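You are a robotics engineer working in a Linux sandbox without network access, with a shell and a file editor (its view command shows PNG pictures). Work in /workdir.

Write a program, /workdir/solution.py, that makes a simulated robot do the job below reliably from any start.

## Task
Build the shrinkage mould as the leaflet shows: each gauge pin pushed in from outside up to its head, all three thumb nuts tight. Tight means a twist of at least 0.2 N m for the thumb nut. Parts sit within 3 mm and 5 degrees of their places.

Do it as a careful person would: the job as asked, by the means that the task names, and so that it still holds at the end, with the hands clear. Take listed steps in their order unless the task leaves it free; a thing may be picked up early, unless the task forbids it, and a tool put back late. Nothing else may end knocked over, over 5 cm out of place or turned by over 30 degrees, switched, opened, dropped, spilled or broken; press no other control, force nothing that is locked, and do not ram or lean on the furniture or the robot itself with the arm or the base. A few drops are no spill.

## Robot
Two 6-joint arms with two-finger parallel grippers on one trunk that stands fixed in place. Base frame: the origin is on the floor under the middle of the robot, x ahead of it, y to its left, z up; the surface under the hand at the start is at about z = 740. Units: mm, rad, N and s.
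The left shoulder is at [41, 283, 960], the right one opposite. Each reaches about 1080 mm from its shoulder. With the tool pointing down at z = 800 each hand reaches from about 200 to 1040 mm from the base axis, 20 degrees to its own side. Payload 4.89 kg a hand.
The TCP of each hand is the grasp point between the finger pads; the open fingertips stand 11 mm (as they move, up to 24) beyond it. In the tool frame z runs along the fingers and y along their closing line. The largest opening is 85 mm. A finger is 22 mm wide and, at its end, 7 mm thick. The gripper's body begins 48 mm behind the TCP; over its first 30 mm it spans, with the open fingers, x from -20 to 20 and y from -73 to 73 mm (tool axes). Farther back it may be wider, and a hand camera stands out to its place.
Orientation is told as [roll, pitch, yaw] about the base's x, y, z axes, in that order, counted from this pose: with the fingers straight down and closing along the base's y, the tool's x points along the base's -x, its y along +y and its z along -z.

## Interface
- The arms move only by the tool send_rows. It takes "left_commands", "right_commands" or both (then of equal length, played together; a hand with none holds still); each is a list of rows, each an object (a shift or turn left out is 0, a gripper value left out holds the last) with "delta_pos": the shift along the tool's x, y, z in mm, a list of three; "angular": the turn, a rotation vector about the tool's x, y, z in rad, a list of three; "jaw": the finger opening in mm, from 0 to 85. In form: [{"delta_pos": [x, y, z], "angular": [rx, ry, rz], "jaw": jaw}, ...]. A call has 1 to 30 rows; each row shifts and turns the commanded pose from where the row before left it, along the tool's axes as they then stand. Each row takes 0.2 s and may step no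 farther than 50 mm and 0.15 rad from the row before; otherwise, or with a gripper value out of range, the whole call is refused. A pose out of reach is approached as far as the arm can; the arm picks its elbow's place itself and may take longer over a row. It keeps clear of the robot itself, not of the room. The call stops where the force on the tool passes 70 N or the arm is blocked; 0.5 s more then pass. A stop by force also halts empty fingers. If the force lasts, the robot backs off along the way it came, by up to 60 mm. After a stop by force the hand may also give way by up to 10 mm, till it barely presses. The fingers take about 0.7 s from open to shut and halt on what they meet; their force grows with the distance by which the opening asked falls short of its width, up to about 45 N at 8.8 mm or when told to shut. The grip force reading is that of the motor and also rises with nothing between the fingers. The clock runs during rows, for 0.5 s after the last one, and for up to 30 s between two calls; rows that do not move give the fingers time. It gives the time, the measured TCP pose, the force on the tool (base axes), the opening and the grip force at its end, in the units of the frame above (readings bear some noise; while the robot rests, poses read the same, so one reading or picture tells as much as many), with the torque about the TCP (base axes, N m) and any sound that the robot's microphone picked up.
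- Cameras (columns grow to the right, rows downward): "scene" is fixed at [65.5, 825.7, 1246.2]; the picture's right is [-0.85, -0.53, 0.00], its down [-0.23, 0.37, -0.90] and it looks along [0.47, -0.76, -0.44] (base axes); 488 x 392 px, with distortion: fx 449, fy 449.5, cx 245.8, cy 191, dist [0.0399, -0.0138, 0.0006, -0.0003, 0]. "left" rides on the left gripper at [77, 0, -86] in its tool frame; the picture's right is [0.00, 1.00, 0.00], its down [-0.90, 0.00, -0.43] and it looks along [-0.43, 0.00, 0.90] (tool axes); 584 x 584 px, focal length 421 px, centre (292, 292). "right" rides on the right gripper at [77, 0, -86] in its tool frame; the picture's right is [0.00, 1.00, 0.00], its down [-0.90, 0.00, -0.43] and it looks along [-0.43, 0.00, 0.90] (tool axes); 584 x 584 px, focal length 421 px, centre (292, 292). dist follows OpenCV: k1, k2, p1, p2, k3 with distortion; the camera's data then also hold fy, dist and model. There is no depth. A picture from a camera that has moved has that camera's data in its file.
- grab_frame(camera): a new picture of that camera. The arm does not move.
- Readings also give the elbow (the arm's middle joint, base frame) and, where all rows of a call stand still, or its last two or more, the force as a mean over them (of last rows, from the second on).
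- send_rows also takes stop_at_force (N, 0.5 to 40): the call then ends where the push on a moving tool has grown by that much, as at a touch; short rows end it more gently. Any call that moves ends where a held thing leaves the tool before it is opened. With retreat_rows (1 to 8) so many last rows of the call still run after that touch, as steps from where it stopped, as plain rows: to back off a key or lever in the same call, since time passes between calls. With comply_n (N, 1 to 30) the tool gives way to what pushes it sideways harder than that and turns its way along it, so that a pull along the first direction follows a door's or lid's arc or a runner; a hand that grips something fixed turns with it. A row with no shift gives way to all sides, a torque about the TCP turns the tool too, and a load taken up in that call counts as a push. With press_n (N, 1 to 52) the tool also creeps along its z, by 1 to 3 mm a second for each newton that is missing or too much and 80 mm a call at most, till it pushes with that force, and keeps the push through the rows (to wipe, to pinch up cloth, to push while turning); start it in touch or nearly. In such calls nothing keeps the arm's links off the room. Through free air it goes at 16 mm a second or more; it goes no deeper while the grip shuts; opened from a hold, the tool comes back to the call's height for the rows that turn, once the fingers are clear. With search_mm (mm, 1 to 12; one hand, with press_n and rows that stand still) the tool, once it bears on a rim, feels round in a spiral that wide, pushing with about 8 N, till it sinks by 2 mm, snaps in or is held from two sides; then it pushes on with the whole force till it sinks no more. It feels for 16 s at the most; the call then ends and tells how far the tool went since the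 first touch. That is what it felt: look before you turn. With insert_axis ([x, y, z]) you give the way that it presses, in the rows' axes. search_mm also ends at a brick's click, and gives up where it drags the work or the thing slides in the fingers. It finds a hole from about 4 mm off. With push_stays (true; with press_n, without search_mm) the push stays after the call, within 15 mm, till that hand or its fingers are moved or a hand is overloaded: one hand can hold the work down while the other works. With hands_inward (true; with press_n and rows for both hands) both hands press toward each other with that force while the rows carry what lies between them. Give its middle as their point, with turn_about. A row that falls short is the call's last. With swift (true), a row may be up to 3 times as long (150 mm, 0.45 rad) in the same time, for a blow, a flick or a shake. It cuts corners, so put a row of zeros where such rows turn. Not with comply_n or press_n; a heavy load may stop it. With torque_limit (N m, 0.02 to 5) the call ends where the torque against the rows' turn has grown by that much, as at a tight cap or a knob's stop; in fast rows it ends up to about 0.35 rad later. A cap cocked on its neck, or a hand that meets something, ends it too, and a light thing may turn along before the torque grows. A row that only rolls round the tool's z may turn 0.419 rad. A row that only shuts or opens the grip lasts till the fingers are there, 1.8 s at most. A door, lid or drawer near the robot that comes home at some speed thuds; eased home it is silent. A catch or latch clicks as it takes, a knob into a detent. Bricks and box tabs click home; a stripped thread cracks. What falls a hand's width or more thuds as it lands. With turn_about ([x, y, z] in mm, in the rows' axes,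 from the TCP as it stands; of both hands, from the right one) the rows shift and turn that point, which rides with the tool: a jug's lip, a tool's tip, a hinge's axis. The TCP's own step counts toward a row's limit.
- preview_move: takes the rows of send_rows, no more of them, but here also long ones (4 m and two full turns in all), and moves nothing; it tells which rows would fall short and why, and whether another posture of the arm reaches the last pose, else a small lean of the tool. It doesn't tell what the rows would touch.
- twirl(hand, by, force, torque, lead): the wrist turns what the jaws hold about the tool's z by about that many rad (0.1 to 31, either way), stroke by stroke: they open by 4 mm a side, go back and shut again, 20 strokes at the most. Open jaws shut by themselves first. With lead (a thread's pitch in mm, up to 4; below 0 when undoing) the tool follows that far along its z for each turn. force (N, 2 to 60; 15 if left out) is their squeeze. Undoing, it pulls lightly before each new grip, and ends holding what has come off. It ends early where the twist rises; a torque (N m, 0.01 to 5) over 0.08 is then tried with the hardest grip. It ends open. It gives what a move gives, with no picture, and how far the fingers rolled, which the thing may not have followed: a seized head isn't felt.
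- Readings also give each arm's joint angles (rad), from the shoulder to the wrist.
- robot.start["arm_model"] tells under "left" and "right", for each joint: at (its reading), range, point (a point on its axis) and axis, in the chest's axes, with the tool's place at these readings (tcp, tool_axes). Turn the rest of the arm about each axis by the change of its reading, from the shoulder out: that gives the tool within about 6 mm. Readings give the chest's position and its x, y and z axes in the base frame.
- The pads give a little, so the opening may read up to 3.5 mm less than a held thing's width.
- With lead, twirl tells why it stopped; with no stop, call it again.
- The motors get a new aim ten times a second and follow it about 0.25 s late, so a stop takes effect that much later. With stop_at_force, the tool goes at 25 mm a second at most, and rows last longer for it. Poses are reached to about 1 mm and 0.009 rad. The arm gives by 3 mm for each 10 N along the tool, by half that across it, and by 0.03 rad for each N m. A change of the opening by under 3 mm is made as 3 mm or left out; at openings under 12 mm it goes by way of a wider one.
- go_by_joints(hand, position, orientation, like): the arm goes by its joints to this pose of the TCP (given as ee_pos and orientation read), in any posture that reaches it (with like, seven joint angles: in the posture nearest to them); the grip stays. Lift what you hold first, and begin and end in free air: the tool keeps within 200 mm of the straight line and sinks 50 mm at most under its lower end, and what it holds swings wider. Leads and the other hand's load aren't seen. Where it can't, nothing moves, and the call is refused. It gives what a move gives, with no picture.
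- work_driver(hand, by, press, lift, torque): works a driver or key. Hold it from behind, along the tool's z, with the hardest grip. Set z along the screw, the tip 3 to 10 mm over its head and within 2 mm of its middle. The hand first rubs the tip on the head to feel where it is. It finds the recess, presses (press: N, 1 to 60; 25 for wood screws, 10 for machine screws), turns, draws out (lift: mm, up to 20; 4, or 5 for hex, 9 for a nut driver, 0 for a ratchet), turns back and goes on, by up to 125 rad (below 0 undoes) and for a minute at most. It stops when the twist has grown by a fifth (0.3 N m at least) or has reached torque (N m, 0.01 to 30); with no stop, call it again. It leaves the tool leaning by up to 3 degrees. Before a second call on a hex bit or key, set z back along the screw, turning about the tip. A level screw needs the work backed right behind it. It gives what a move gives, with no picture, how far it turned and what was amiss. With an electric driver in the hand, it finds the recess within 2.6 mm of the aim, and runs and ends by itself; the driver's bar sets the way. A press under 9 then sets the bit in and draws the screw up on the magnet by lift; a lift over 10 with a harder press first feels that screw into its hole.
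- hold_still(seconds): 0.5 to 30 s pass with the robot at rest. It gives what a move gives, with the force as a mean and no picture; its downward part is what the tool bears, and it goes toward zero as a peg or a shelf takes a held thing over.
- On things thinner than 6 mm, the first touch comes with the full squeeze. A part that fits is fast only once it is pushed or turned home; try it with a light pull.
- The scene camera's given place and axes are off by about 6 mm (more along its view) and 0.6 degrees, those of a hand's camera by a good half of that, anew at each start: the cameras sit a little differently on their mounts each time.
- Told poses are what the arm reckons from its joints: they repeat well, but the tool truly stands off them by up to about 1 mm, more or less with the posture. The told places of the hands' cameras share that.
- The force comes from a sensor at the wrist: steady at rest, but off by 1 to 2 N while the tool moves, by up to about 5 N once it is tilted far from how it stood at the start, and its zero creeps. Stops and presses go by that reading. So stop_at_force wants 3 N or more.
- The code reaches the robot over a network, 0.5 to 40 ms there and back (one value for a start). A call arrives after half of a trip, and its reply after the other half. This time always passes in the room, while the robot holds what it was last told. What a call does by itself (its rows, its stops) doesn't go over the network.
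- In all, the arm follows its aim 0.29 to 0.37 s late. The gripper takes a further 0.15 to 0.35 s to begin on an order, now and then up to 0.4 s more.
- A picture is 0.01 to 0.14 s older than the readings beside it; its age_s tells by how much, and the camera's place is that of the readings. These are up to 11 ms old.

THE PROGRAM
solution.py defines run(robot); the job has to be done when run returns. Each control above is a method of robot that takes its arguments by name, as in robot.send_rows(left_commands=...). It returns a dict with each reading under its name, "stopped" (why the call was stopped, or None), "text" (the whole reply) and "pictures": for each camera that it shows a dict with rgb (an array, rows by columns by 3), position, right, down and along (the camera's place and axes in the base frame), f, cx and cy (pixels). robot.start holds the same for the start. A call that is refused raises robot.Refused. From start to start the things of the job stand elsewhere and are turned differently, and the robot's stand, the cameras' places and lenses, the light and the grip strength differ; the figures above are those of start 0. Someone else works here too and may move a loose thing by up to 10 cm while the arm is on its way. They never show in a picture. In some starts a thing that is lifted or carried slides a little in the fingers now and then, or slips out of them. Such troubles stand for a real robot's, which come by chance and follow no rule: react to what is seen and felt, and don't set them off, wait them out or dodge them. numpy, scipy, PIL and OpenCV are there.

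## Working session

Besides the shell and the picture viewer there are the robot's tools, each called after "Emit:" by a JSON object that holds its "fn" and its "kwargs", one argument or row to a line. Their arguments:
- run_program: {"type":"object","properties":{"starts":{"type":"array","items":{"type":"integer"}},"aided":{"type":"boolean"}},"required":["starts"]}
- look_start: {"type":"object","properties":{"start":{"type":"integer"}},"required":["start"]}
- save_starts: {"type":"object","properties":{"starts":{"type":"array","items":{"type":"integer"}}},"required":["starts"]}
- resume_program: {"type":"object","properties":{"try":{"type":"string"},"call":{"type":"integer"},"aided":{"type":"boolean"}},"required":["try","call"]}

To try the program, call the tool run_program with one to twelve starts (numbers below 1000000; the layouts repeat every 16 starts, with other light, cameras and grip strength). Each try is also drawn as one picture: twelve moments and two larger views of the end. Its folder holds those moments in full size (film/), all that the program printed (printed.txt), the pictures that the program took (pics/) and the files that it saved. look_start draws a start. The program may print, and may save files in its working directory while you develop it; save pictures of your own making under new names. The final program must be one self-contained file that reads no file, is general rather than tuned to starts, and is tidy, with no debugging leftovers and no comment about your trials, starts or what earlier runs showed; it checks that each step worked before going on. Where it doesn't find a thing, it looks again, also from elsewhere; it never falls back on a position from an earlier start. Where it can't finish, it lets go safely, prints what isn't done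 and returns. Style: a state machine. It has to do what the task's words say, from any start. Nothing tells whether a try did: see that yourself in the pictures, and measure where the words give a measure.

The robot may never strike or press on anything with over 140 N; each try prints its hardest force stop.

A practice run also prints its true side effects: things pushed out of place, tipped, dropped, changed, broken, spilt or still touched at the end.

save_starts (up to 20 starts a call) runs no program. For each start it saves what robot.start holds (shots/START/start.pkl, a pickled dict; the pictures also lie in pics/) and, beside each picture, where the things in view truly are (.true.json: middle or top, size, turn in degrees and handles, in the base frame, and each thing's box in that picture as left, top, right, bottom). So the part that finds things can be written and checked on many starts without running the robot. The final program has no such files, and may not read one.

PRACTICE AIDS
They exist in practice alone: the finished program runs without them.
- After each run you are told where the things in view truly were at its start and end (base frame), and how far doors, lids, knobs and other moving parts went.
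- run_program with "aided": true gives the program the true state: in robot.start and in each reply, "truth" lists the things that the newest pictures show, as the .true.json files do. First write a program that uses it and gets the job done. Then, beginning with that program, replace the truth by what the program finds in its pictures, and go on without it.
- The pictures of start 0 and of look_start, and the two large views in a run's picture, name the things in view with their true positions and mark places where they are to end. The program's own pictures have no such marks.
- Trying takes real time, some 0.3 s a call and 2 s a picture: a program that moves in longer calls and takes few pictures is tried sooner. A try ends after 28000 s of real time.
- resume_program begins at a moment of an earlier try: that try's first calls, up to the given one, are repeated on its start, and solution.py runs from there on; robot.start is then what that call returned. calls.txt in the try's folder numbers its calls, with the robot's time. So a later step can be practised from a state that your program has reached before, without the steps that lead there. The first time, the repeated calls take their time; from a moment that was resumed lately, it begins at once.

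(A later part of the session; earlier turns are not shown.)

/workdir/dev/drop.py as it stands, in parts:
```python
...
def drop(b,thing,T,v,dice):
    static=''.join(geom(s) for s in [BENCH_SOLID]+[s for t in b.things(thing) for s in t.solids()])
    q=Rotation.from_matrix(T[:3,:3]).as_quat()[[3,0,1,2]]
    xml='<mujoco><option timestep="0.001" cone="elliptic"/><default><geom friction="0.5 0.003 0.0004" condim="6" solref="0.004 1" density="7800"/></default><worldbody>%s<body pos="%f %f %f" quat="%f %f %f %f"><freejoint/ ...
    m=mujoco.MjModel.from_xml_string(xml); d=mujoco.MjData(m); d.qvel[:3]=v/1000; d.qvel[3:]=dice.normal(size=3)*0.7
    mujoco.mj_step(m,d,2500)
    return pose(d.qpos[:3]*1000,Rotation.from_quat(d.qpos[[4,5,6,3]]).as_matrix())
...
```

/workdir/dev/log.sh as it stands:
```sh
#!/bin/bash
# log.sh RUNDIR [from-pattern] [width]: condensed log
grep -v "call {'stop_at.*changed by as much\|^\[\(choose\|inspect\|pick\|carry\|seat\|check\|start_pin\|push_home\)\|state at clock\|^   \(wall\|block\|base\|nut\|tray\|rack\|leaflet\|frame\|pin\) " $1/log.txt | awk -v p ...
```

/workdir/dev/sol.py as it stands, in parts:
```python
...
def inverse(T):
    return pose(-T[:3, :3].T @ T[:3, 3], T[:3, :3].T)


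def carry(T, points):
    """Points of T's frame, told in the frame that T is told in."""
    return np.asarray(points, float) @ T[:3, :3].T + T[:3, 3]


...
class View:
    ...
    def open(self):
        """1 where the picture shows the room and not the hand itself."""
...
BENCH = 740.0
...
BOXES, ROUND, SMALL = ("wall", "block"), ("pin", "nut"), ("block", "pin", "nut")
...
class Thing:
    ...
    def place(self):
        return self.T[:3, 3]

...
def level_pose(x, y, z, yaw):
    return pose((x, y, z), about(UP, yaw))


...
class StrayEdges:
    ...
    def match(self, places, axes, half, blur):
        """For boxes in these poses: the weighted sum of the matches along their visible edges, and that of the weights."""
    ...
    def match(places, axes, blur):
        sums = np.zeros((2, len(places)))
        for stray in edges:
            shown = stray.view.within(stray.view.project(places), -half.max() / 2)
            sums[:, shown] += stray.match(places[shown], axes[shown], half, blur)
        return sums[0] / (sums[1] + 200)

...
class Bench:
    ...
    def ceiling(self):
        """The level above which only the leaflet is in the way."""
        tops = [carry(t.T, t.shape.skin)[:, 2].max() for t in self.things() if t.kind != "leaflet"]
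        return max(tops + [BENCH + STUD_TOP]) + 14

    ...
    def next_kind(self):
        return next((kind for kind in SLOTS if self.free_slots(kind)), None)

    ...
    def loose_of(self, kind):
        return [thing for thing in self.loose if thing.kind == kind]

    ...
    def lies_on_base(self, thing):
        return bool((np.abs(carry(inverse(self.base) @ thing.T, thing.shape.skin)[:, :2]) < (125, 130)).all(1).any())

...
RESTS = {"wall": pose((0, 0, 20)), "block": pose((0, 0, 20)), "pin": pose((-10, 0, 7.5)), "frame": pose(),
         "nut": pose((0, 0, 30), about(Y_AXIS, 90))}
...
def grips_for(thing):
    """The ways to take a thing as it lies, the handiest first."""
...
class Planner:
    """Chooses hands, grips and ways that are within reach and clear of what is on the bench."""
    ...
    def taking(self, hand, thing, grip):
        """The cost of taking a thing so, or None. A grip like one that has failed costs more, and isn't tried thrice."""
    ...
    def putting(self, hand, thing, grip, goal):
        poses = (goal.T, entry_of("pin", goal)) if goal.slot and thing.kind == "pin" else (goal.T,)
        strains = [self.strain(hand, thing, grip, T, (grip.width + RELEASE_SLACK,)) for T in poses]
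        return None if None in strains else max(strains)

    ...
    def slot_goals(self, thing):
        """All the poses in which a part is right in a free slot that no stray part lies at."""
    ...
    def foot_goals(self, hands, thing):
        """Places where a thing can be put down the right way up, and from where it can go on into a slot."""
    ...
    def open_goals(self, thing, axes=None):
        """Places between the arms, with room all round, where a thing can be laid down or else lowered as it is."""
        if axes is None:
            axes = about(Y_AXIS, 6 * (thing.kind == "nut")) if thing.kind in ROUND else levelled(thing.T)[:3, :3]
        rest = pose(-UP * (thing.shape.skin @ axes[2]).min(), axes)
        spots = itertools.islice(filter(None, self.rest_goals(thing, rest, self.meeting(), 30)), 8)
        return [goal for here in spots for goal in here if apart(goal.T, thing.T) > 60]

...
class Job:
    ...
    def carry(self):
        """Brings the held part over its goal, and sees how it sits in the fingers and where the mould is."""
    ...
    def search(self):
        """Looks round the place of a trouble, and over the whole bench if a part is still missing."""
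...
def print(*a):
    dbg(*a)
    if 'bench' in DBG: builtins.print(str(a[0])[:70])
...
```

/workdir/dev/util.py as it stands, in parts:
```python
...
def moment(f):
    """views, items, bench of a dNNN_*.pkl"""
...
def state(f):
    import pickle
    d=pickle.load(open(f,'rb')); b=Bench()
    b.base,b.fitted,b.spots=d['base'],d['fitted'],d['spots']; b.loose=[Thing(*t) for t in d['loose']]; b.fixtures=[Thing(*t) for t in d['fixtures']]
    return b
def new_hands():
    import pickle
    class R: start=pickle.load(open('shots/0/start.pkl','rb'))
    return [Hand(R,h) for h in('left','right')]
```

```bash
cd /workdir; cat dev/util.py; grep -n "FORCED DROP" -B12 runs/014_start48/log.txt | tail -14 | cut -c1-200; grep -c . runs/014_start48/calls.txt
```

```text
import sys,glob,json,time; sys.path.insert(0,'/workdir/dev')
from sol import *
np.set_printoptions(precision=2,suppress=True,linewidth=200)
def picture(f):
    c=json.load(open(f[:-4]+'.json')); c['rgb']=cv2.imread(f)[:,:,::-1].copy(); return c
def draw(view,items,im=None,sc=1):
    if im is None: im=cv2.resize(view.rgb[:,:,::-1],None,fx=sc,fy=sc,interpolation=cv2.INTER_CUBIC)
    for shape,T,*c in items:
        p,t,i,l=shape.outline(carry(inverse(T),view.eye))
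        for u in (view.project(carry(T,p))+.5)*sc-.5:
            if abs(u).max()<1e4: cv2.circle(im,(int(u[0]*16),int(u[1]*16)),12,c[0] if c else (0,0,255),-1,cv2.LINE_AA,4)
    return im
def crop(view,items,T,r,size=400):
    uv=view.project(T[:3,3]); rad=r*view.f/np.linalg.norm(T[:3,3]-view.eye); sc=size/(2*rad)
    M=np.array([[sc,0,size/2-uv[0]*sc],[0,sc,size/2-uv[1]*sc]])
    im=cv2.warpAffine(view.rgb[:,:,::-1].copy(),M,(size,size),flags=cv2.INTER_CUBIC)
    for shape,TT,*c in items:
        p,t,i,l=shape.outline(carry(inverse(TT),view.eye))
        for u in view.project(carry(TT,p))*sc+M[:,2]:
            if abs(u).max()<1e4: cv2.circle(im,(int(u[0]*16),int(u[1]*16)),14,c[0] if c else (0,0,255),-1,cv2.LINE_AA,4)
    return im
def tile(ims,cols,out):
    ims=list(ims)
    while len(ims)%cols: ims.append(np.zeros_like(ims[0]))
    cv2.imwrite(out,np.vstack([np.hstack(ims[i:i+cols]) for i in range(0,len(ims),cols)]))
def ortho(view,T,xs,ys,s,grid=10):
    u,v=np.meshgrid(np.arange(xs[0],xs[1],1/s),np.arange(ys[1],ys[0],-1/s))
    o=sample(view.rgb[:,:,::-1].astype('f'),view.project(carry(T,np.stack([u,v,0*u],-1)))).astype('uint8')
    g=o.copy()
    for k in range(-(-xs[0]//grid)*grid,xs[1],grid): cv2.line(g,(int((k-xs[0])*s),0),(int((k-xs[0])*s),9999),(0,0,255) if k%(5*grid)==0 else (0,200,200),1)
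    for k in range(-(-ys[0]//grid)*grid,ys[1],grid): cv2.line(g,(0,int((ys[1]-k)*s)),(9999,int((ys[1]-k)*s)),(0,0,255) if k%(5*grid)==0 else (0,200,200),1)
    return cv2.addWeighted(o,.6,g,.4,0)
def measure(views,make,params,T,free,iters=(6,4,3,2,2,1.5)):
    """fits shape parameters and pose"""
    params=np.array(params,float); free=np.array(free,float)
    for reach in iters:
        sh=make(params); obs=[]
        for v in views:
            f=seek_edges(v,sh,T,reach,None)
            if f is not None: obs.append((v,)+f)
        def pts(sh2,sh):  # map outline points with the nearest solid/hole
            return
        J=[];r=[];w=[]
        for v,p,n,o,s in obs:
            e=carry(inverse(T),v.eye); uv=v.project(carry(T,p)); cols=[]
            for k in range(6): cols.append(((v.project(carry(nudged(T,0.01*np.eye(6)[k],np.eye(3)),p))-uv)*n).sum(1)*100*free[k])
            p0=sh.outline(e)[0]; idx=np.linalg.norm(p[:,None]-p0[None],axis=2).argmin(1)
            for k in range(len(params)):
                q=params.copy(); q[k]+=1e-4; p1=make(q).outline(e)[0]
                cols.append(((v.project(carry(T,p1[idx]))-uv)*n).sum(1)*1e4*3 if len(p1)==len(p0) else 0*o)
            J.append(np.stack(cols,1)); r.append(o); w.append(s)
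        J=np.vstack(J); r=np.concatenate(r); w=np.concatenate(w); st=np.zeros(J.shape[1])
        for scale in (reach,reach/2,reach/3,reach/4):
            tr=w/(1+((r-J@st)/scale)**2)**2; st=np.linalg.solve(J.T@(J*tr[:,None])+np.eye(len(st)),J.T@(tr*r))
        T=nudged(T,st[:6]*free,np.eye(3)); params+=st[6:]*3
    return params,T,(w*np.exp(-.5*(r-J@st)**2)).mean()
def moment(f):
    """views, items, bench of a dNNN_*.pkl"""
    import pickle
    vs,items,b=pickle.load(open(f,'rb')); views=[]
    for d in vs:
        c=Camera(); c.mount,c.gains=d['mount'],d['gains']; T=d['told']
        views.append(View(dict(rgb=cv2.imdecode(d['png'],1),f=d['f'],cx=d['centre'][0]+.5,cy=d['centre'][1]+.5,right=T[:3,0],down=T[:3,1],along=T[:3,2],position=T[:3,3]),c,d['jaw']))
    def un(t):
        if t[0]!='bench': return Thing(*t)
        B=Bench(); B.base,B.fitted,B.loose,B.fixtures,B.spots=t[1],t[2],[un(x) for x in t[3]],[un(x) for x in t[4]],t[5]; return B
    return views,[un(t) for t in items],un(b)
def state(f):
    import pickle
    d=pickle.load(open(f,'rb')); b=Bench()
    b.base,b.fitted,b.spots=d['base'],d['fitted'],d['spots']; b.loose=[Thing(*t) for t in d['loose']]; b.fixtures=[Thing(*t) for t in d['fixtures']]
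    return b
def new_hands():
    import pickle
    class R: start=pickle.load(open('shots/0/start.pkl','rb'))
    return [Hand(R,h) for h in('left','right')]
--
296-   -> d032_check.jpg
297-   filled? ('block', 1) 0.73 [-0.13 -0.06  0.  ] [0.73 0.48 0.25 0.19 0.13]
298-[choose]
299-   state at clock 585.0
300-   MOVE right block at [ 465. -459.  760.] -> ('block', 4) cost 4.8 grip 0.0 open 34 held [ 0.   0.  18.4] lean 0/0 cpu 63
301-[inspect]
302-   -> d033_inspect.jpg
303-   seen 0.83 [0.13 0.16 0.52] yaw -0.43 rise -0.1 z 20.5
304-   MOVE right block at [ 465. -459.  760.] -> ('block', 4) cost 3.8 grip 0.0 open 34 held [ 0.   0.  18.4] lean 0/0 cpu 64
305-[pick]
306-   width 18.0 [ 0.1  0.8 -0.2] [ 0.61 -0.19  0.18]
307-[carry]
308:   FORCED DROP block 26 False
405
```

```bash
cd /workdir; cat > dev/drops.py <<'E'
import re,sys,glob,numpy as np
num=lambda s:np.array([float(x) for x in re.findall(r'-?\d+\.?\d*',s)])
for f in sorted(sum((glob.glob('runs/%s_start*/log.txt'%r) for r in sys.argv[1:]),[])):
    L=open(f).read().split('\n'); mv=''
    for i,l in enumerate(L):
        if 'MOVE' in l: mv=l
        m=re.match(r'(\w+): the (\w+) slipped out',l)
        if m:
            forced=any('FORCED' in x for x in L[i-4:i]); k=m.group(2)
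            p=num(re.search(r'\[.*\]',L[i+1]).group(0)); fd=None
            for x in L[i+1:]:
                if 'MOVE' in x or 'can be taken' in x: break
                if x.startswith('   found '+k):
                    q=num(re.search(r'\[.*?\]',x).group(0))
                    if fd is None or np.linalg.norm(q-p)<np.linalg.norm(fd-p): fd=q
            src=num(re.search(r'at \[.*?\]',mv).group(0))
            print(f[5:-8].replace('_start',':'),'F' if forced else 'n',m.group(1)[:4],k[:3],'from',*src[:2].astype(int),'at',*p.astype(int),'->',*(['-'] if fd is None else [*fd.astype(int),'d%d'%np.linalg.norm((fd-p)[:2])]))
E
python3 dev/drops.py 009 010 011 | uniq | head -50; python3 dev/drops.py 014 | grep -v " wal "
```

```text
009:1 n carr nut from 781 514 at 769 446 886 -> 704 426 754 d68
009:1 n carr nut from 705 427 at 692 388 882 -> 728 363 754 d44
009:3 n pick wal from 711 -178 at 711 -178 858 -> 711 -177 775 d0
009:6 n carr blo from 451 -502 at 505 -71 867 -> 494 -148 760 d77
009:6 n pick nut from 610 230 at 610 229 885 -> 561 241 753 d49
009:6 n pick nut from 560 230 at 560 230 863 -> 490 220 753 d70
009:6 n pick nut from 635 230 at 634 229 899 -> 565 353 753 d142
009:6 n carr nut from 491 221 at 493 217 882 -> 513 240 753 d30
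010:16 n pick wal from 698 -300 at 697 -299 867 -> 692 -300 781 d5
010:20 n pick wal from 832 -112 at 832 -111 841 -> 831 -112 760 d0
010:20 n pick blo from 546 -403 at 545 -402 849 -> 545 -405 760 d2
010:20 n pick blo from 545 -406 at 544 -405 847 -> 558 -380 754 d28
010:20 n pick blo from 947 15 at 940 8 859 -> 935 27 749 d19
010:20 n carr pin from 554 -252 at 747 -46 857 -> 720 -236 756 d191
010:20 n put_ pin from 574 -8 at 552 15 779 -> 560 19 748 d8
010:24 n pick wal from 620 -239 at 619 -239 860 -> 617 -240 775 d2
010:24 n carr blo from 524 -442 at 514 29 865 -> 515 -63 760 d93
010:24 n carr pin from 420 542 at 458 378 857 -> 503 358 747 d49
010:26 n pick wal from 877 -434 at 877 -434 832 -> 876 -435 759 d1
010:26 n pick wal from 725 -362 at 724 -361 850 -> 725 -361 768 d0
010:26 n pick wal from 726 -362 at 726 -362 867 -> 730 -362 768 d3
010:26 n carr wal from 731 -363 at 662 -175 867 -> 693 -232 745 d65
011:28 n pick wal from 938 -334 at 939 -333 851 -> 959 -335 744 d20
011:37 n put_ pin from 547 -127 at 677 -34 779 -> 686 -31 747 d9
011:42 n pick blo from 451 -80 at 450 -79 868 -> 460 -133 749 d53
011:42 n carr blo from 556 -250 at 537 -141 868 -> 528 -164 776 d24
011:42 n carr blo from 710 -578 at 758 -237 867 -> 774 -255 749 d24
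014:48 F carr blo from 465 -459 at 411 -57 868 -> -
014:49 F carr blo from 571 33 at 655 69 868 -> 601 105 759 d65
014:49 F carr pin from 459 227 at 543 189 856 -> 580 132 747 d67
014:49 F carr pin from 588 -404 at 750 -185 856 -> 731 -188 756 d19
014:49 F carr fra from 729 227 at 735 120 858 -> 734 160 773 d39
014:49 F carr fra from 734 160 at 743 3 861 -> 741 40 795 d37
014:49 F carr nut from 814 522 at 785 339 872 -> 611 251 753 d195
014:49 F carr nut from 760 205 at 621 15 880 -> 587 0 754 d38
014:50 F carr blo from 348 -102 at 393 -178 868 -> 387 -170 765 d10
014:50 F carr blo from 388 -170 at 462 -143 875 -> 547 -231 754 d122
014:50 F carr pin from 457 -216 at 471 -203 857 -> 473 -200 748 d3
014:50 F carr pin from 475 -200 at 472 -204 856 -> 496 -251 748 d52
014:50 F carr fra from 631 208 at 613 163 857 -> 621 182 740 d20
014:50 F carr nut from 527 388 at 572 176 879 -> 546 197 771 d33
014:50 F pick nut from 510 180 at 510 181 893 -> 511 178 769 d2
014:51 F carr blo from 773 -134 at 761 -106 868 -> 771 -126 759 d21
014:51 F carr blo from 497 -307 at 549 -143 867 -> 514 -252 760 d114
014:51 F carr pin from 404 47 at 469 17 857 -> 395 349 756 d339
014:51 F carr pin from 473 487 at 557 396 856 -> 538 465 748 d71
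014:52 F carr blo from 561 16 at 592 5 868 -> 575 10 759 d17
014:52 F carr blo from 910 30 at 814 83 868 -> 891 51 748 d83
014:52 F carr pin from 554 -251 at 564 -38 855 -> 591 -40 751 d26
014:52 F pick fra from 830 326 at 831 325 830 -> 826 325 739 d4
014:52 F pick nut from 896 580 at 892 588 881 -> 847 641 753 d69
014:52 F carr nut from 847 642 at 779 392 888 -> 947 556 751 d234
014:53 F pick blo from 714 44 at 713 43 828 -> 712 44 760 d0
014:53 F carr blo from 713 44 at 579 128 868 -> 599 143 775 d24
014:53 F carr pin from 470 250 at 448 191 857 -> 452 221 748 d30
014:53 F carr pin from 453 221 at 443 213 856 -> 435 230 748 d19
014:53 F pick fra from 585 250 at 585 250 843 -> 584 250 740 d0
014:53 n pick fra from 585 250 at 584 250 828 -> 583 249 740 d0
014:53 F pick fra from 584 250 at 584 249 803 -> 584 250 740 d1
014:54 F carr pin from 626 -154 at 623 -153 857 -> 629 -125 749 d28
014:54 F carr pin from 630 -126 at 516 -179 854 -> 606 -168 749 d90
014:55 F carr blo from 738 -80 at 694 -68 867 -> 716 -41 748 d34
014:55 F carr blo from 525 -522 at 453 -127 867 -> -
014:56 F carr pin from 590 -77 at 578 -79 856 -> 540 -65 748 d41
014:56 F carr pin from 550 -95 at 566 -87 856 -> 541 -70 750 d29
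014:56 n pick pin from 474 -94 at 467 -94 845 -> 433 -104 756 d35
014:56 F carr fra from 758 523 at 603 159 857 -> 627 219 774 d64
014:57 F pick blo from 509 -132 at 508 -132 855 -> 539 -150 747 d35
014:57 F carr blo from 733 -481 at 728 -143 868 -> 705 -182 747 d45
014:57 F carr pin from 689 -119 at 687 -112 856 -> 657 -163 748 d59
014:57 F carr pin from 459 -408 at 508 -362 857 -> -
014:58 F carr blo from 556 -513 at 732 -97 870 -> 836 -204 750 d149
014:58 F carr pin from 541 415 at 612 297 856 -> 594 423 747 d127
014:58 F carr pin from 595 424 at 739 91 856 -> 687 121 749 d60
014:58 F pick fra from 641 160 at 641 160 857 -> 640 159 740 d0
014:58 F carr nut from 838 205 at 811 198 869 -> 771 213 753 d43
014:58 F carr nut from 659 154 at 644 30 880 -> 646 65 772 d35
014:59 F pick blo from 534 -116 at 533 -115 815 -> 533 -115 760 d0
014:59 F carr blo from 534 -116 at 553 -82 867 -> 534 -114 759 d37
014:59 F carr pin from 475 294 at 556 246 856 -> 574 299 755 d56
014:59 F pick pin from 434 480 at 418 471 854 -> -
```

```bash
cd /workdir; cat dev/drop.py | head -70; cat src/40_parts.py | sed -n 1,92p
```

```text
"""drops parts in my own model of the bench, and sees whether the planner has a move for them"""
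import sys; sys.path.insert(0,'/workdir/dev')
from util import *
import mujoco,pickle,collections,builtins; print=builtins.print
def geom(s,extra=''):
    q=Rotation.from_matrix(s.T[:3,:3]).as_quat()[[3,0,1,2]]; h=s.half/1000
    size='%f %f'%(h[0],h[2]) if s.radii else '%f %f %f'%tuple(h)
    return '<geom type="%s" size="%s" pos="%f %f %f" quat="%f %f %f %f" %s/>'%('cylinder' if s.radii else 'box',size,*(s.T[:3,3]/1000),*q,extra)
def drop(b,thing,T,v,dice):
    static=''.join(geom(s) for s in [BENCH_SOLID]+[s for t in b.things(thing) for s in t.solids()])
    q=Rotation.from_matrix(T[:3,:3]).as_quat()[[3,0,1,2]]
    xml='<mujoco><option timestep="0.001" cone="elliptic"/><default><geom friction="0.5 0.003 0.0004" condim="6" solref="0.004 1" density="7800"/></default><worldbody>%s<body pos="%f %f %f" quat="%f %f %f %f"><freejoint/>%s</body></worldbody></mujoco>'%(static,*(T[:3,3]/1000),*q,''.join(geom(s) for s in thing.shape.solids))
    m=mujoco.MjModel.from_xml_string(xml); d=mujoco.MjData(m); d.qvel[:3]=v/1000; d.qvel[3:]=dice.normal(size=3)*0.7
    mujoco.mj_step(m,d,2500)
    return pose(d.qpos[:3]*1000,Rotation.from_quat(d.qpos[[4,5,6,3]]).as_matrix())
def case(seed,kinds):
    dice=np.random.default_rng(seed)
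    while True:
        f=dice.choice(FILES); b=state(f); k=b.next_kind()
        if k in kinds and b.loose_of(k) and dice.random()<{'frame':1,'nut':.6}.get(k,.5): break
    hands=new_hands(); m=plan_move(b,hands,b.loose_of(k)); thing=m.thing; h=m.hand; b.loose.remove(thing)
    h.aim=thing.T@inverse(m.grip.held); h.load=Thing(k,m.grip.held); h.width=m.grip.width
    pts=np.vstack([h.outline(),gripper_skin(20)]); top=lifted(h.aim,pts,b.ceiling()); low=h.aim; h.aim=top
    R=Planner(b).route(h,lifted(entry_of(k,m.goal)@inverse(m.grip.held),pts,b.ceiling())); b.loose.append(thing)
    out=[]
    for n in range(4):
        poses=[shifted(low,(top-low)[:3,3]*s) for s in (.4,.6,.8,1,1,1)]+R+[R[-1]]*4
        i=dice.integers(len(poses)-1); v=(poses[i+1]-poses[i])[:3,3]*5
        out.append(drop(b,thing,poses[i]@m.grip.held,v,dice))
    return f,b,thing,out
FILES=sorted(f for r in ('009_start1','009_start7','009_start9','009_start6','010_start20','010_start21','010_start24','009_start2') for f in glob.glob('runs/%s/state_*.pkl'%r))
if __name__=='__main__':
    hands=new_hands(); tally=collections.Counter()
    for seed in range(int(sys.argv[1]),int(sys.argv[2])):
      f,b,thing,out=case(seed,sys.argv[3].split(','))
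      for n,T in enumerate(out):
        thing.T=T; thing.T=b.likeliest_pose(thing,thing); t=time.process_time()
        m=plan_move(b,hands,[thing]); keep=dict(b.fitted),list(b.loose); r=(m is None or m.grip.style==PUSH) and b.lies_on_base(thing) and plan_room(b,hands,[thing]); b.fitted,b.loose=keep
        if r: print('   room',r.grip.style,r.goal.slot,r.cost)
        t=time.process_time()-t
        what='NONE' if m is None else m.grip.style+('-slot' if m.goal.slot else '-air' if m.goal.in_air else '')
        tally[thing.kind,what]+=1
        if m is None or m.grip.style in (ROUGH,PUSH) or t>12: print(seed,n,thing.kind,what,'in base',carry(inverse(b.base),thing.place).round(),'up',thing.T[2,:3],'%.0fs'%t,'cost %.0f'%m.cost if m else '',(m.goal.T[:3,3]-thing.place).round() if m else '',flush=True)
    print(sorted(tally.items()))


# --------------------------------------------------------------------------- the things of the job

BENCH = 740.0
PLATE, DOWEL_TOP, DOWEL_MIDDLE, WALL_TOP, STUD_TOP, FRAME_TOP, LUG = 16.0, 26.0, 20.7, 56.0, 76.0, 84.0, 6.0
WALL_ROWS, CELL_ROWS = (-75, -25, 25, 75), (-50, 0, 50)
STUDS = ((0, 110), (-60, -110), (60, -110))
DOWELS = np.array([(x, y, DOWEL_MIDDLE) for x in (-60, 60) for y in WALL_ROWS]
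                  + [(x, y + e, DOWEL_MIDDLE) for x in (-89, 89) for y in CELL_ROWS for e in (-12, 12)])
LEAFLET_LEAN = pose((0, 0, 4), about(Y_AXIS, 29.5))


def bores(places, radius, both_ends=True):
    """The mouths of holes that run along the last nonzero coordinate of their places."""
    mouths = []
    for place in np.array(places, float):
        normal = np.eye(3)[np.flatnonzero(place)[-1]]
        mouths.append((place, normal, radius))
        if both_ends:
            mouths.append((place - 2 * normal * (place @ normal), -normal, radius))
    return mouths


def stud_solids(x, y):
    return [post(x, y, (PLATE, WALL_TOP), 7.5), post(x, y, (WALL_TOP, STUD_TOP), 3.8)]


SHAPES = {
    "wall": Shape([box((-98, 98), (-5, 5), (-20, 20))], bores([(-60, 0, 20), (60, 0, 20)], 2.8), 5.0),
    "block": Shape([box((-19.5, 19.5), (-9, 9), (-20, 20), bevel=2.0)],
                   bores([(-12, 0, 20), (12, 0, 20)], 2.3) + bores([(0, 9, 0)], 3.1)),
    "pin": Shape([rod((-7.5, 7.5), 7.6, look="brass"), rod((7.5, 36.5), 2.8), rod((36.5, 40.5), 2.8, 1.1)], step=2.0),
    "nut": Shape([rod((-5, 5), 13.1, look="brass"), rod((5, 25), 7.5, look="brass"),
                  rod((25, 30), 10.3, look="brass")], [(-5 * X_AXIS, -X_AXIS, 4.2), (30 * X_AXIS, X_AXIS, 4.2)], 2.5),
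    "frame": Shape([box((-81, 81), (y - 2.4, y + 2.4), (0, 28)) for y in WALL_ROWS]
                   + [box((s * 81, s * 86), (-77.5, 77.5), (0, 28)) for s in (-1, 1)]
                   + [box((x - 15, x + 15), (np.sign(y) * 77.5, np.sign(y) * 123), (0, LUG)) for x, y in STUDS],
                   bores([(x, y, LUG) for x, y in STUDS], 4.6, False), 7.0),
    "base": Shape([box((-115, 115), (-125, 125), (0, PLATE))] + [s for x, y in STUDS for s in stud_solids(x, y)]
                  + [post(x, y, (PLATE, DOWEL_TOP - 1), 2, look="brass") for x, y, _ in DOWELS], step=4.0),
    "tray": Shape([box((-124, 124), (-28, 28), (0, 8))]
                  + [box((x - 3.5, x + 3.5), (-7.5, 7.5), (8, 19), look=None) for x in (-102, -22, 58)], step=7.0),
    "rack": Shape([box((-100, 100), (-85, 85), (0, 8))]
                  + [box((x - 6, x + 6), (y + 5.8 * s, y + 8.8 * s), (8, 20), look=None)
                     for x in (-75, 75) for y in (-69, -23, 23, 69) for s in (-1, 1)], step=7.0),
    "leaflet": Shape([box((0, 2), (-210, 210), (0, 300)).placed(LEAFLET_LEAN),
                      box((-0.5, 0), (-197.5, -106.5), (15, 114)).placed(LEAFLET_LEAN),
                      box((2, 70), (-210, 210), (0, 300), look=None).placed(LEAFLET_LEAN),
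                      box((70, 190), (-210, 210), (0, 200), look=None)], step=7.0),
}

HEADS = {"pin": Shape(SHAPES["pin"].solids[:1], step=1.0),
         "nut": Shape([rod((-5, -4.9), 12.7)], SHAPES["nut"].holes[:1], 3.0)}

SLOTS = {
    "wall": [pose((0, y, PLATE + 20)) for y in WALL_ROWS],
    "block": [pose((s * 89, y, PLATE + 20), about(UP, 90)) for s in (-1, 1) for y in CELL_ROWS],
    "pin": [pose((s * 105.5, y, PLATE + 20), about(UP, 90 + 90 * s)) for s in (-1, 1) for y in CELL_ROWS],
    "frame": [pose((0, 0, WALL_TOP))],
    "nut": [pose((x, y, WALL_TOP + LUG + 30), about(Y_AXIS, 90)) for x, y in STUDS],
}
BOXES, ROUND, SMALL = ("wall", "block"), ("pin", "nut"), ("block", "pin", "nut")
HALF_TURNS = [pose(), *(pose(axes=about(axis, 180)) for axis in (UP, X_AXIS, Y_AXIS))]
NUT_WIDTH, NUT_PITCH, NUT_BEARS = 26.2, 1.25, 0.1
NUT_PROOFS = ((1, 0.32), (6, 0.45), (1, 0.27), (1, 0.24), (2, 0.23), (3, 0.23))  # degrees a row, and N m to reach
ENTRY = {"wall": 10.0, "block": 40.0, "pin": 33.0, "frame": 20.0, "nut": 16.0}


class Thing:
    def __init__(self, kind, T, score=1.0):
        self.kind, self.T, self.score = kind, T, score
        self.shape = SHAPES[kind]

    @property
    def place(self):
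        return self.T[:3, 3]

    def solids(self):
        return [s.placed(self.T) for s in self.shape.solids]


def is_upright_round(thing):
    return thing.kind in ROUND and abs(thing.T[2, 0]) > 0.9


def bodies_of(things):
    return Bodies([s for thing in things for s in thing.solids()]) if things else None


def level_pose(x, y, z, yaw):
    return pose((x, y, z), about(UP, yaw))
```

```bash
cd /workdir; cat > /tmp/dh.py <<'E'
import sys; sys.path.insert(0,'/workdir/dev')
from drop import *
b=state(sorted(glob.glob('runs/011_start28/state_*.pkl'))[10]); dice=np.random.default_rng(0)
for k in SMALL:
  for h,v in ((90,240),(90,100),(50,240),(50,100),(30,100)):
    D=[]
    for n in range(60):
        while 1:
            p=np.array([dice.uniform(400,850),dice.uniform(-500,500),BENCH+h])
            if not (abs(carry(inverse(b.base),p)[:2])<150).all(): break
        T=level_pose(*p,dice.uniform(0,360))@RESTS[k]; a=dice.uniform(0,6.3)
        T2=drop(b,Thing(k,T),T,v*np.array([np.cos(a),np.sin(a),0]),dice); D.append(np.linalg.norm((T2-T)[:2,3]))
    print(k,h,v,np.percentile(D,[50,80,95]).round())
E
time python3 /tmp/dh.py; grep -n "BENCH_AREA *=" src/*.py
```

```text
block 90 240 [36. 61. 73.]
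block 90 100 [19. 36. 55.]
block 50 240 [26. 48. 58.]
block 50 100 [11. 37. 45.]
block 30 100 [ 8. 12. 36.]
pin 90 240 [45. 66. 80.]
pin 90 100 [18. 27. 44.]
pin 50 240 [33. 54. 81.]
pin 50 100 [15. 25. 38.]
pin 30 100 [11. 15. 46.]
nut 90 240 [64. 73. 81.]
nut 90 100 [43. 54. 62.]
nut 50 240 [55. 64. 79.]
nut 50 100 [43. 52. 66.]
nut 30 100 [43. 49. 59.]
src/50_finding.py:5:BENCH_AREA = (260, 1120, -720, 720)
real	1m12.616s
user	1m10.355s
sys	0m0.492s
```

View /workdir/runs/014_start48/d038_search.jpg

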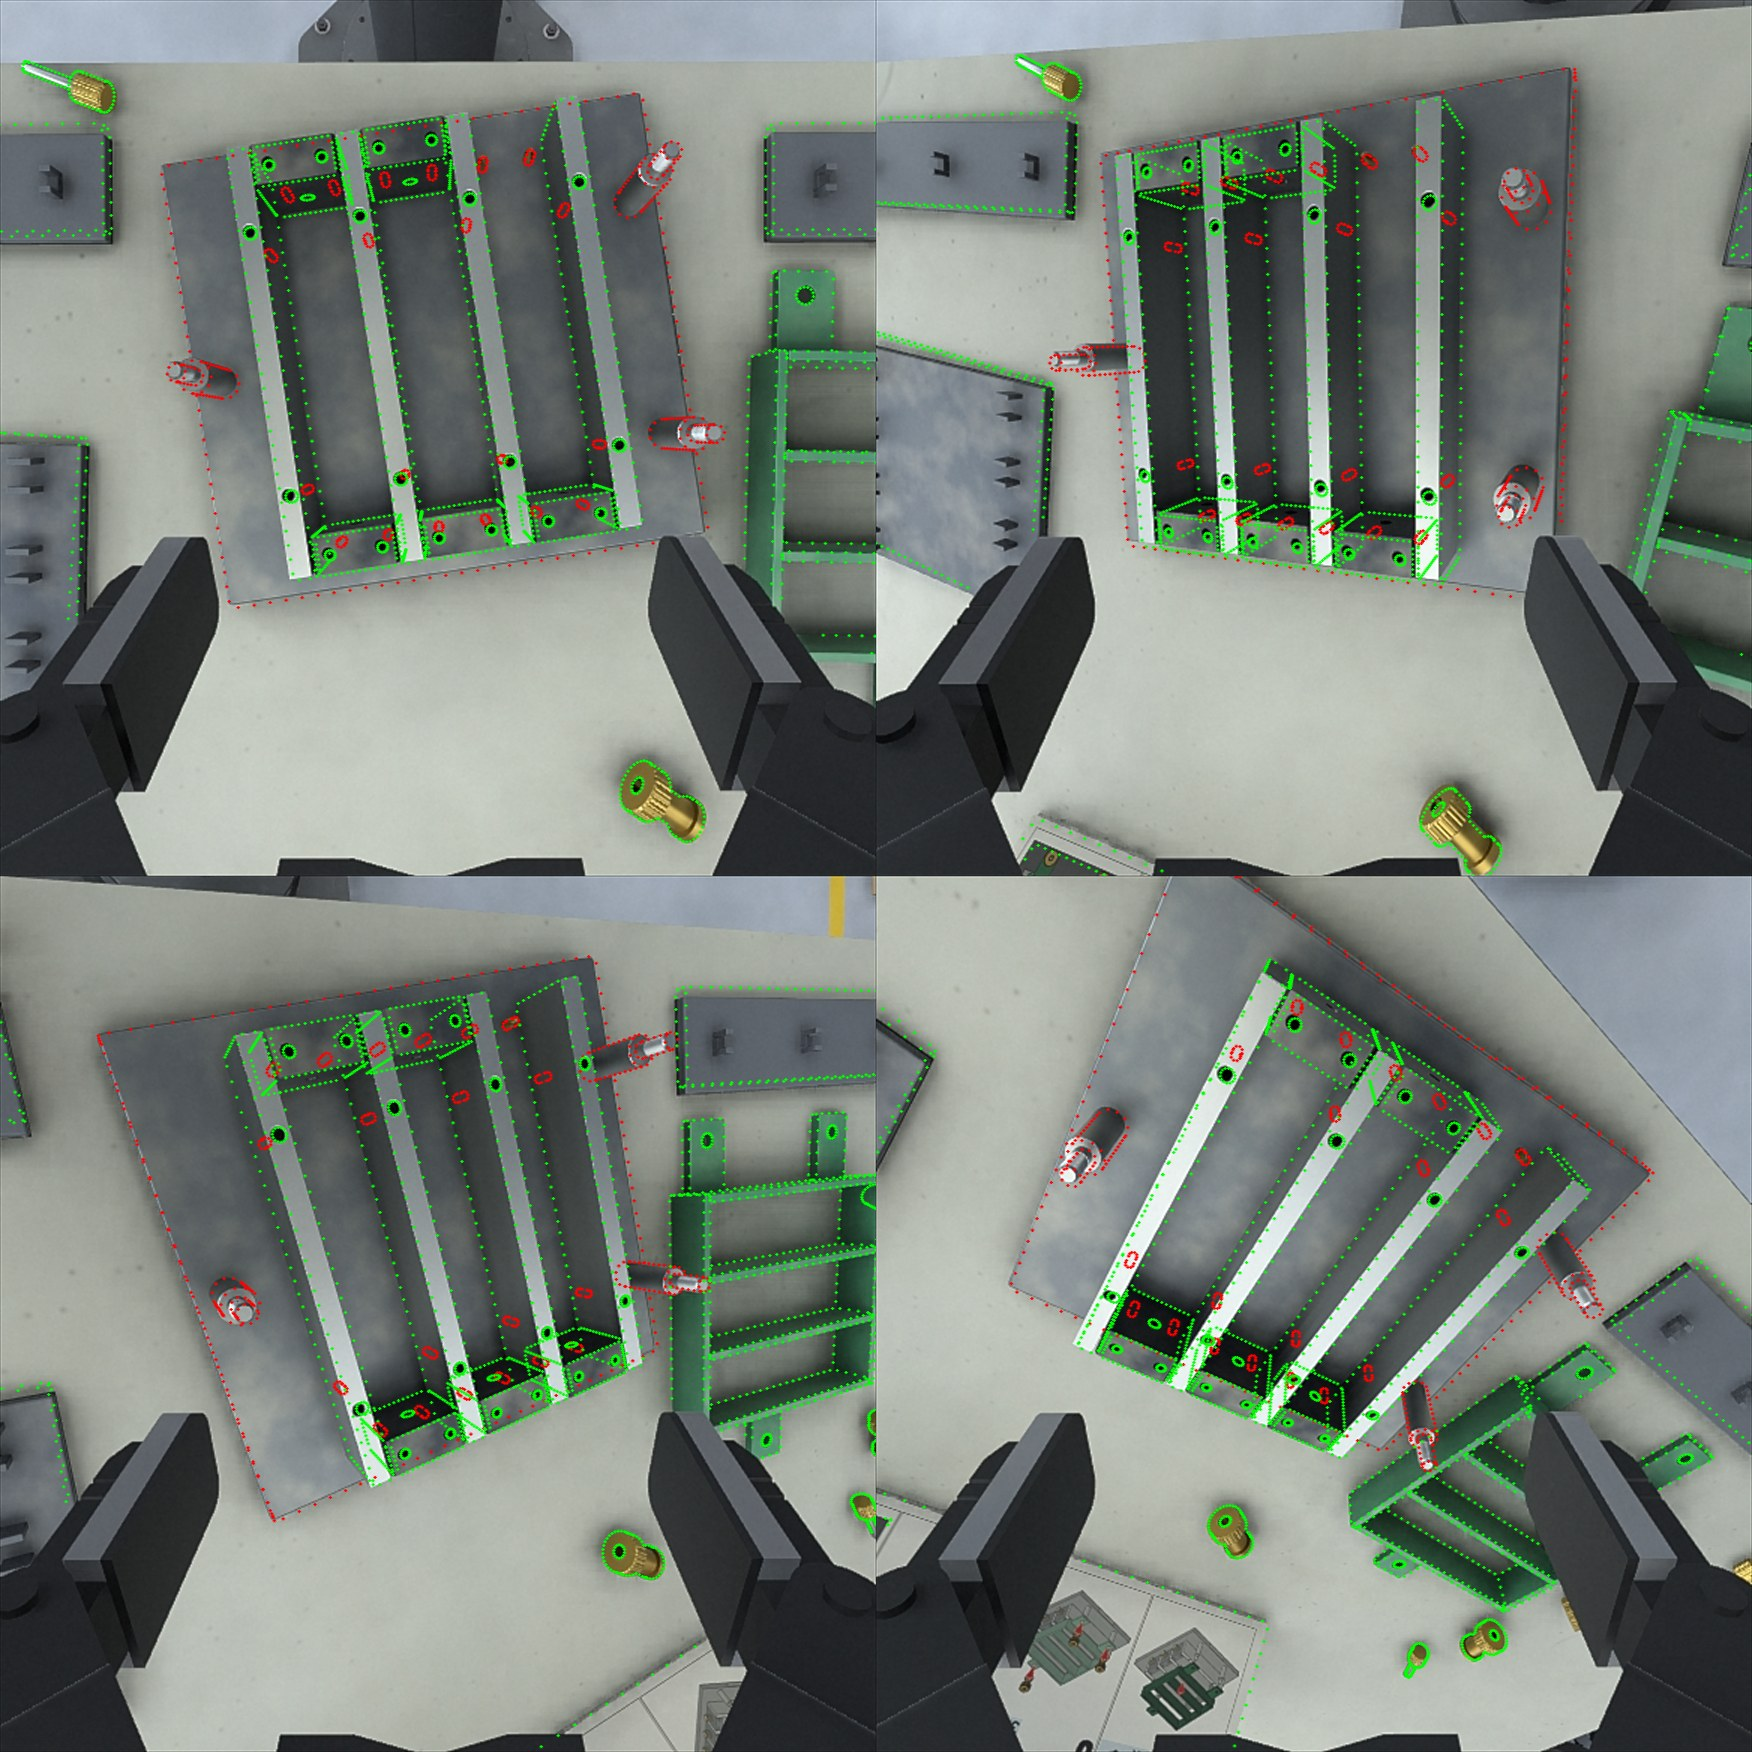

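```bash
cd /workdir; dev/log.sh runs/014_start56 "FORCED DROP frame" 150 | head -24; sed -n '/^def greenest_pose/,/^def dimness/p' src/50_finding.py; ls runs/014_start56/*.jpg | tail -20 | head -3
```

```text
   FORCED DROP frame 20 False
carry: the frame slipped out of the fingers
TROUBLE left [603.64 159.3  857.15] 0.0 1352.8
[recover]
[search]
   not seen again nut [653.15 256.79 754.38] 0.24 False
   found frame 0.76 [628.09 218.97 774.22] [ 0.17 -0.26  0.95] yaw -45 []
@d092[survey]
   found frame 0.79 [627.99 219.05 774.47] [ 0.16 -0.26  0.95] yaw -45 []
choose: no frame can be taken
TROUBLE right [ 424.3  -564.7  1020.91] 85.1 1447.7
[recover]
[search]
   found frame 0.79 [627.99 218.86 774.71] [ 0.17 -0.26  0.95] yaw -45 []
   found nut 0.78 [653.24 256.69 753.42] [-0.06 -0.    1.  ] yaw 168 []
@d093choose: no frame can be taken
TROUBLE left [577.51 261.52 971.75] 85.1 1503.2
[recover]
[search]
   found nut 0.79 [517.41 414.34 753.11] [-0.15  0.    0.99] yaw 18 []
   found frame 0.80 [628.12 218.83 774.46] [ 0.17 -0.26  0.95] yaw -45 []
@d094choose: no frame can be taken
TROUBLE left [578.4  261.39 972.38] 85.1 1554.2
[recover]
def greenest_pose(views, T):
    """The pose near T in which the frame lies best within the green of the views."""
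    dice, points = np.random.default_rng(len(views)), SHAPES["frame"].skin[::13]
    gaps = [cv2.distanceTransform(np.uint8((v.green < 0.18) * v.open), cv2.DIST_L2, 3).clip(0, 12) for v in views]
    for spread in np.geomspace(7, 0.5, 24):
        changes = dice.normal(size=(80, 6)) * spread * (1, 1, 1, 0.7, 0.7, 0.5)
        poses = [T] + [nudged(T, change, np.eye(3)) for change in changes]
        placed = np.array([carry(P, points) for P in poses])
        T = poses[sum(sample(gap, view.project(placed)).mean(1) for view, gap in zip(views, gaps)).argmin()]
    return T


def find_frame(views, area):
    """The green frame: flat on the bench, or else come to rest on other things."""
    plan, things = Plan(views, area, 3.0), []
    ribs = [(x, y) for x in range(-70, 71, 35) for y in WALL_ROWS] + [(x, y) for x in (-83, 83) for y in CELL_ROWS]
    cells = [(x, y) for x in (-50, 0, 50) for y in CELL_ROWS]
    ears = [(x + e, y) for x, y in STUDS for e in (-9, 9)]
    for level in BENCH + np.array([0, 12, 28, 44, 60]):
        top, lugs = (plan.mean(lambda v: np.clip((v.green - 0.12) / 0.15, 0, 1), level + z)[0] for z in (26, 6))
        probes = [(top, ribs), (-top, cells), (lugs, ears), (-lugs, [(x, -y) for x, y in ears])]
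        score, x, y, yaw = plan.sweep(lambda _: probes, range(0, 360, 3), 1, 100)[0]
        T = level_pose(x, y, level, yaw)
        near = facing(views, T)
        if score > 0.15 and near:
            starts = [T] if level == BENCH else [greenest_pose(near, T @ way) for way in HALF_TURNS[:2]]
            things += [refit(Thing("frame", start), near, None, (6, 4, 3, 2), level > BENCH) for start in starts]
        if level == BENCH and things and things[0].score > 0.6:
            break
    return distinct(things, 999, 0.35)


def dimness(view):
runs/014_start56/d091_inspect.jpg
runs/014_start56/d092_search.jpg
runs/014_start56/d093_search.jpg
```

```bash
cd /workdir; cat > /tmp/f56.py <<'E'
import sys; sys.path.insert(0,'/workdir/dev')
from util import *
from builtins import print
views,items,b=moment('runs/014_start56/d093_search.pkl'); hands=new_hands()
f=b.loose_of('frame')[0]; P=Planner(b,f); print(carry(inverse(b.base),f.place),b.ceiling())
G=grips_for(f); print(len(G),[(h.side,sum(P.taking(h,f,g) is not None for g in G)) for h in hands])
print('slot goals',len(P.slot_goals(f)),'foot',len(P.foot_goals(hands,f)),'open',len(P.open_goals(f)))
for g in G[:6]:
    for h in hands: print(g.cost,g.style,h.side,P.taking(h,f,g),[P.putting(h,f,g,x) for x in P.slot_goals(f)])
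print(b.next_kind(),[(t.kind,t.place.round(),b.lies_on_base(t)) for t in b.loose])
cv2.imwrite('/tmp/a.jpg',cv2.resize(cv2.imread('runs/014_start56/d093_search.jpg'),None,fx=.55,fy=.55,interpolation=cv2.INTER_AREA))
E
python3 /tmp/f56.py
```

```text
[-154.28   65.82   34.25] 850.1405805394436
180 [('left', 0), ('right', 0)]
slot goals 0 foot 0 open 72
0 sound left None []
0 sound right None []
0 sound left None []
0 sound right None []
1 sound left None []
1 sound right None []
1 sound left None []
1 sound right None []
2 sound left None []
2 sound right None []
2 sound left None []
2 sound right None []
frame [('nut', array([486., 558., 754.]), False), ('nut', array([517., 414., 754.]), False), ('frame', array([628., 219., 774.]), True), ('frame', array([628., 219., 775.]), True), ('nut', array([653., 257., 753.]), False)]
```

View /tmp/a.jpg

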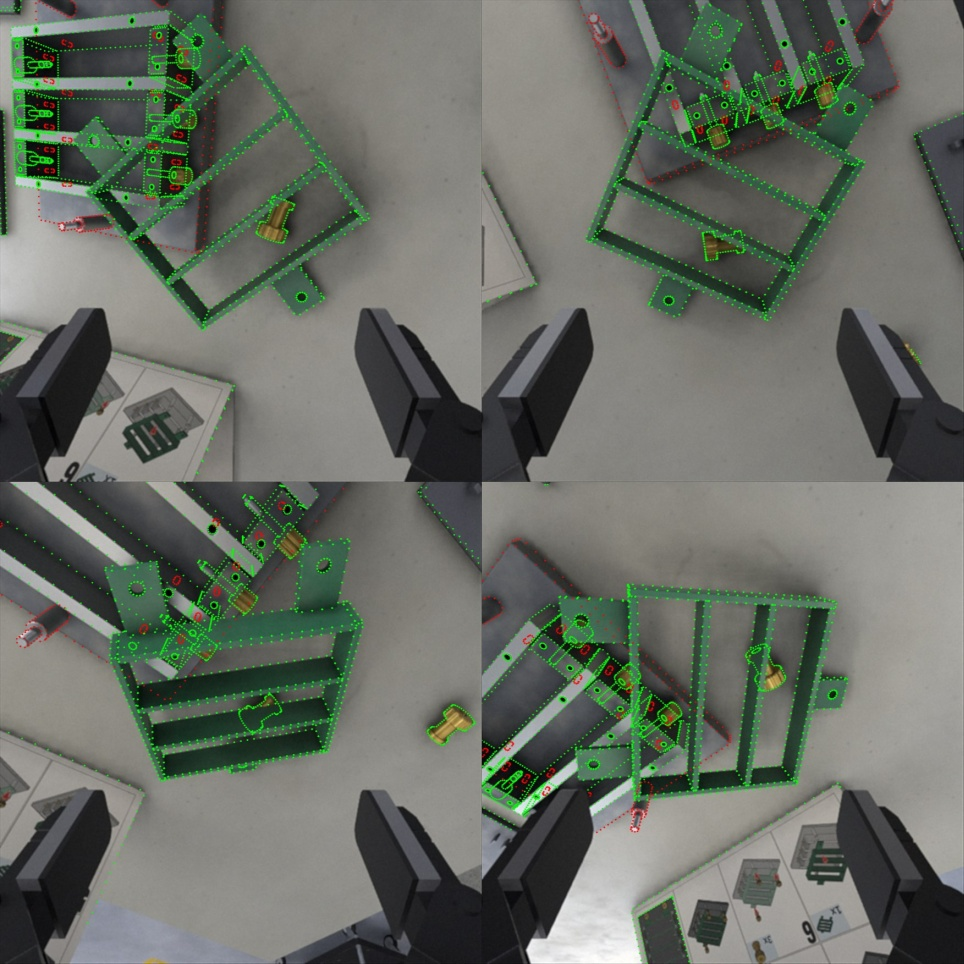

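```bash
cd /workdir; dev/log.sh runs/014_start58 "FORCED DROP pin 11" 170 | grep -v "^\[\|TROUBLE\|filled" | head -48; echo; dev/log.sh runs/014_start57 "FORCED DROP pin 10" 170 | grep -v "^\[\|filled" | head -30
```

```text
   FORCED DROP pin 11 False
carry: the pin slipped out of the fingers
   found pin 0.68 [687.05 121.65 749.43] [-0.02  0.    1.  ] yaw -100 []
@d063   MOVE right pin at [ 597. -644.  748.] -> ('pin', 3) cost 5.1 grip 0.0 open 29 held [ 6.5  0.  19.3] lean 0/0 cpu 158
@d064   seen 0.71 [-0.24  0.26  1.05] yaw 0.00 rise -0.3 z 8.5
   MOVE right pin at [ 596. -644.  748.] -> ('pin', 3) cost 4.0 grip 0.0 open 29 held [ 6.5  0.  19.3] lean 0/0 cpu 158
   width 15.1 [ 0.3 -0.3  0.3] [ 0.13  0.17 -0.2 ]
   taken -0.1 0.38
@d065   brass -0.5 0.38
@d066   mould 0.63 [-0.15  0.23 -0.06] 0.01
   brass -0.1 0.38
@d067   rest [-39.89   2.26  -0.31] [ 0.  -0.1  0.6]
   rest [ 0.53  0.33 -1.07] [ 1.8 -0.2 -1. ]
   clock 1043
   MOVE right pin at [428. 147. 748.] -> [450.   5. 748.] cost 8.2 grip 7.0 open 62 held [-6.5 16.5 16.3] lean 0/0 cpu 163
@d069   seen 0.64 [-0.63 -0.35  1.88] yaw 0.14 rise 2.7 z 9.4
   MOVE right pin at [427. 147. 748.] -> [450.   5. 748.] cost 8.8 grip 7.0 open 62 held [  6.5 -16.5  16.3] lean 0/0 cpu 164
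   width 48.1 [-0.1 -0.6  0.5] [0.  0.  0.2]
   taken 0.2 0.36
@d070   brass 0.2 0.36
@d071[put_down]
   rest [-0.58  0.28 -0.29] [0.3 0.  0.5]
   MOVE right pin at [450.   5. 748.] -> ('pin', 5) cost 3.5 grip 0.0 open 29 held [ 6.5  0.  19.3] lean 0/0 cpu 165
@d072   seen 0.64 [-0.38  0.88  0.16] yaw 1.90 rise 1.8 z 7.7
   MOVE right pin at [450.   6. 748.] -> ('pin', 5) cost 3.2 grip 0.0 open 29 held [ 6.5  0.  19.3] lean 0/0 cpu 166
   width 15.6 [ 0.3 -0.2  0.4] [ 0.32  0.26 -0.42]
   taken -0.7 0.38
@d073   brass -0.2 0.37
@d074   mould 0.65 [ 0.04 -1.18  0.05] 0.27
   brass -0.2 0.38
@d075   rest [-39.05   1.28  -0.03] [ 0.2 -0.2  0.2]
   rest [-0.28  0.05 -0.55] [ 7.7  1.2 -1.1]
   clock 1168
choose: no pin can be taken
   found pin 0.70 [687.41 122.13 748.34] [0.07 0.   1.  ] yaw -100 []
@d077choose: no pin can be taken
   found pin 0.58 [687.85 121.6  749.58] [-0.04 -0.    1.  ] yaw -95 []
@d078choose: no pin can be taken
   found pin 0.55 [688.1  121.76 748.08] [ 0.03 -0.    1.  ] yaw -94 []
@d079choose: no pin can be taken
   found pin 0.56 [687.85 121.3  749.8 ] [ 0.03 -0.    1.  ] yaw -95 []
@d080choose: no pin can be taken
   found pin 0.57 [688.06 121.73 747.6 ] [-0.03  0.    1.  ] yaw -96 []
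   found pin 0.37 [534.67 -16.94 798.51] [0.19 0.   0.98] yaw 4 []
@d081   MOVE right pin at [535. -17. 799.] -> [450. -45. 748.] cost 2.7 grip 1.5 open 29 held [-9.   0.  19.3] lean 11/0 cpu 264
   afresh 0.13 0.36 [-0.85  0.44  1.31] 133.23138706782495
@d082   seen 0.36 [ 0.13 -0.28  0.23] yaw -134.79 rise -0.0 z 58.7
   MOVE right pin at [535. -17. 799.] -> [460. -55. 748.] cost 7.8 grip 5.0 open 29 held [ 6.5  0.  22.5] lean 0/0 cpu 268

   FORCED DROP pin 10 False
carry: the pin slipped out of the fingers
TROUBLE left [ 687.82 -112.11  856.66] 0.0 862.8
   found pin 0.68 [ 657.86 -163.71  748.6 ] [ 0.04 -0.    1.  ] yaw -97 []
@d051   MOVE left pin at [ 658. -164.  748.] -> ('pin', 2) cost 2.5 grip 0.0 open 29 held [-6.5  0.  19.3] lean 0/0 cpu 106
@d052   seen 0.61 [ 0.74 -0.28 -0.01] yaw 0.31 rise -1.3 z 7.5
   MOVE left pin at [ 659. -164.  748.] -> ('pin', 2) cost 2.0 grip 0.0 open 29 held [-6.5  0.  19.3] lean 0/0 cpu 110
   width 15.6 [-0.7 -1.  -0.5] [-0.24  0.25  0.17]
   taken -0.2 0.36
@d053   brass 0.2 0.40
@d054   mould 0.67 [-0.95  0.56  0.02] 0.34
   brass -0.1 0.40
@d055   rest [-3.51 39.23 -0.32] [-0.4 -0.9 -0.6]
   rest [-0.33 -0.31 -0.87] [ 0.9 -7.2 -2.5]
   clock 928
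   MOVE left pin at [495. 121. 748.] -> ('pin', 5) cost 3.0 grip 0.0 open 29 held [ 6.5  0.  19.3] lean 0/0 cpu 119
@d057   seen 0.66 [ 1.06  1.03 -0.62] yaw 0.51 rise 1.0 z 6.9
   MOVE left pin at [496. 122. 748.] -> ('pin', 5) cost 2.2 grip 0.0 open 29 held [ 6.5  0.  19.3] lean 0/0 cpu 119
   width 15.6 [-0.5 -1.1 -0.3] [-0.14  0.46  0.19]
   taken 0.4 0.35
@d058   brass 0.1 0.38
@d059   mould 0.57 [ 0.67 -0.33 -0.01] -0.11
   brass -0.2 0.36
@d060   rest [  3.3  -38.83  -0.31] [-0.3 -0.6 -1. ]
   rest [ 0.11  0.21 -0.04] [-3.9  6.9  0.6]
   clock 978
   MOVE left pin at [454. 157. 748.] -> ('pin', 4) cost 9.6 grip 4.0 open 20 held [ 6.5  0.  21. ] lean 0/0 cpu 120
@d062   seen 0.67 [0.9  0.64 0.31] yaw 0.10 rise 0.2 z 7.8
   MOVE left pin at [455. 158. 748.] -> ('pin', 4) cost 9.5 grip 4.0 open 20 held [ 6.5  0.  21. ] lean 0/0 cpu 120
pick: the fingers met something on their way to the pin
```

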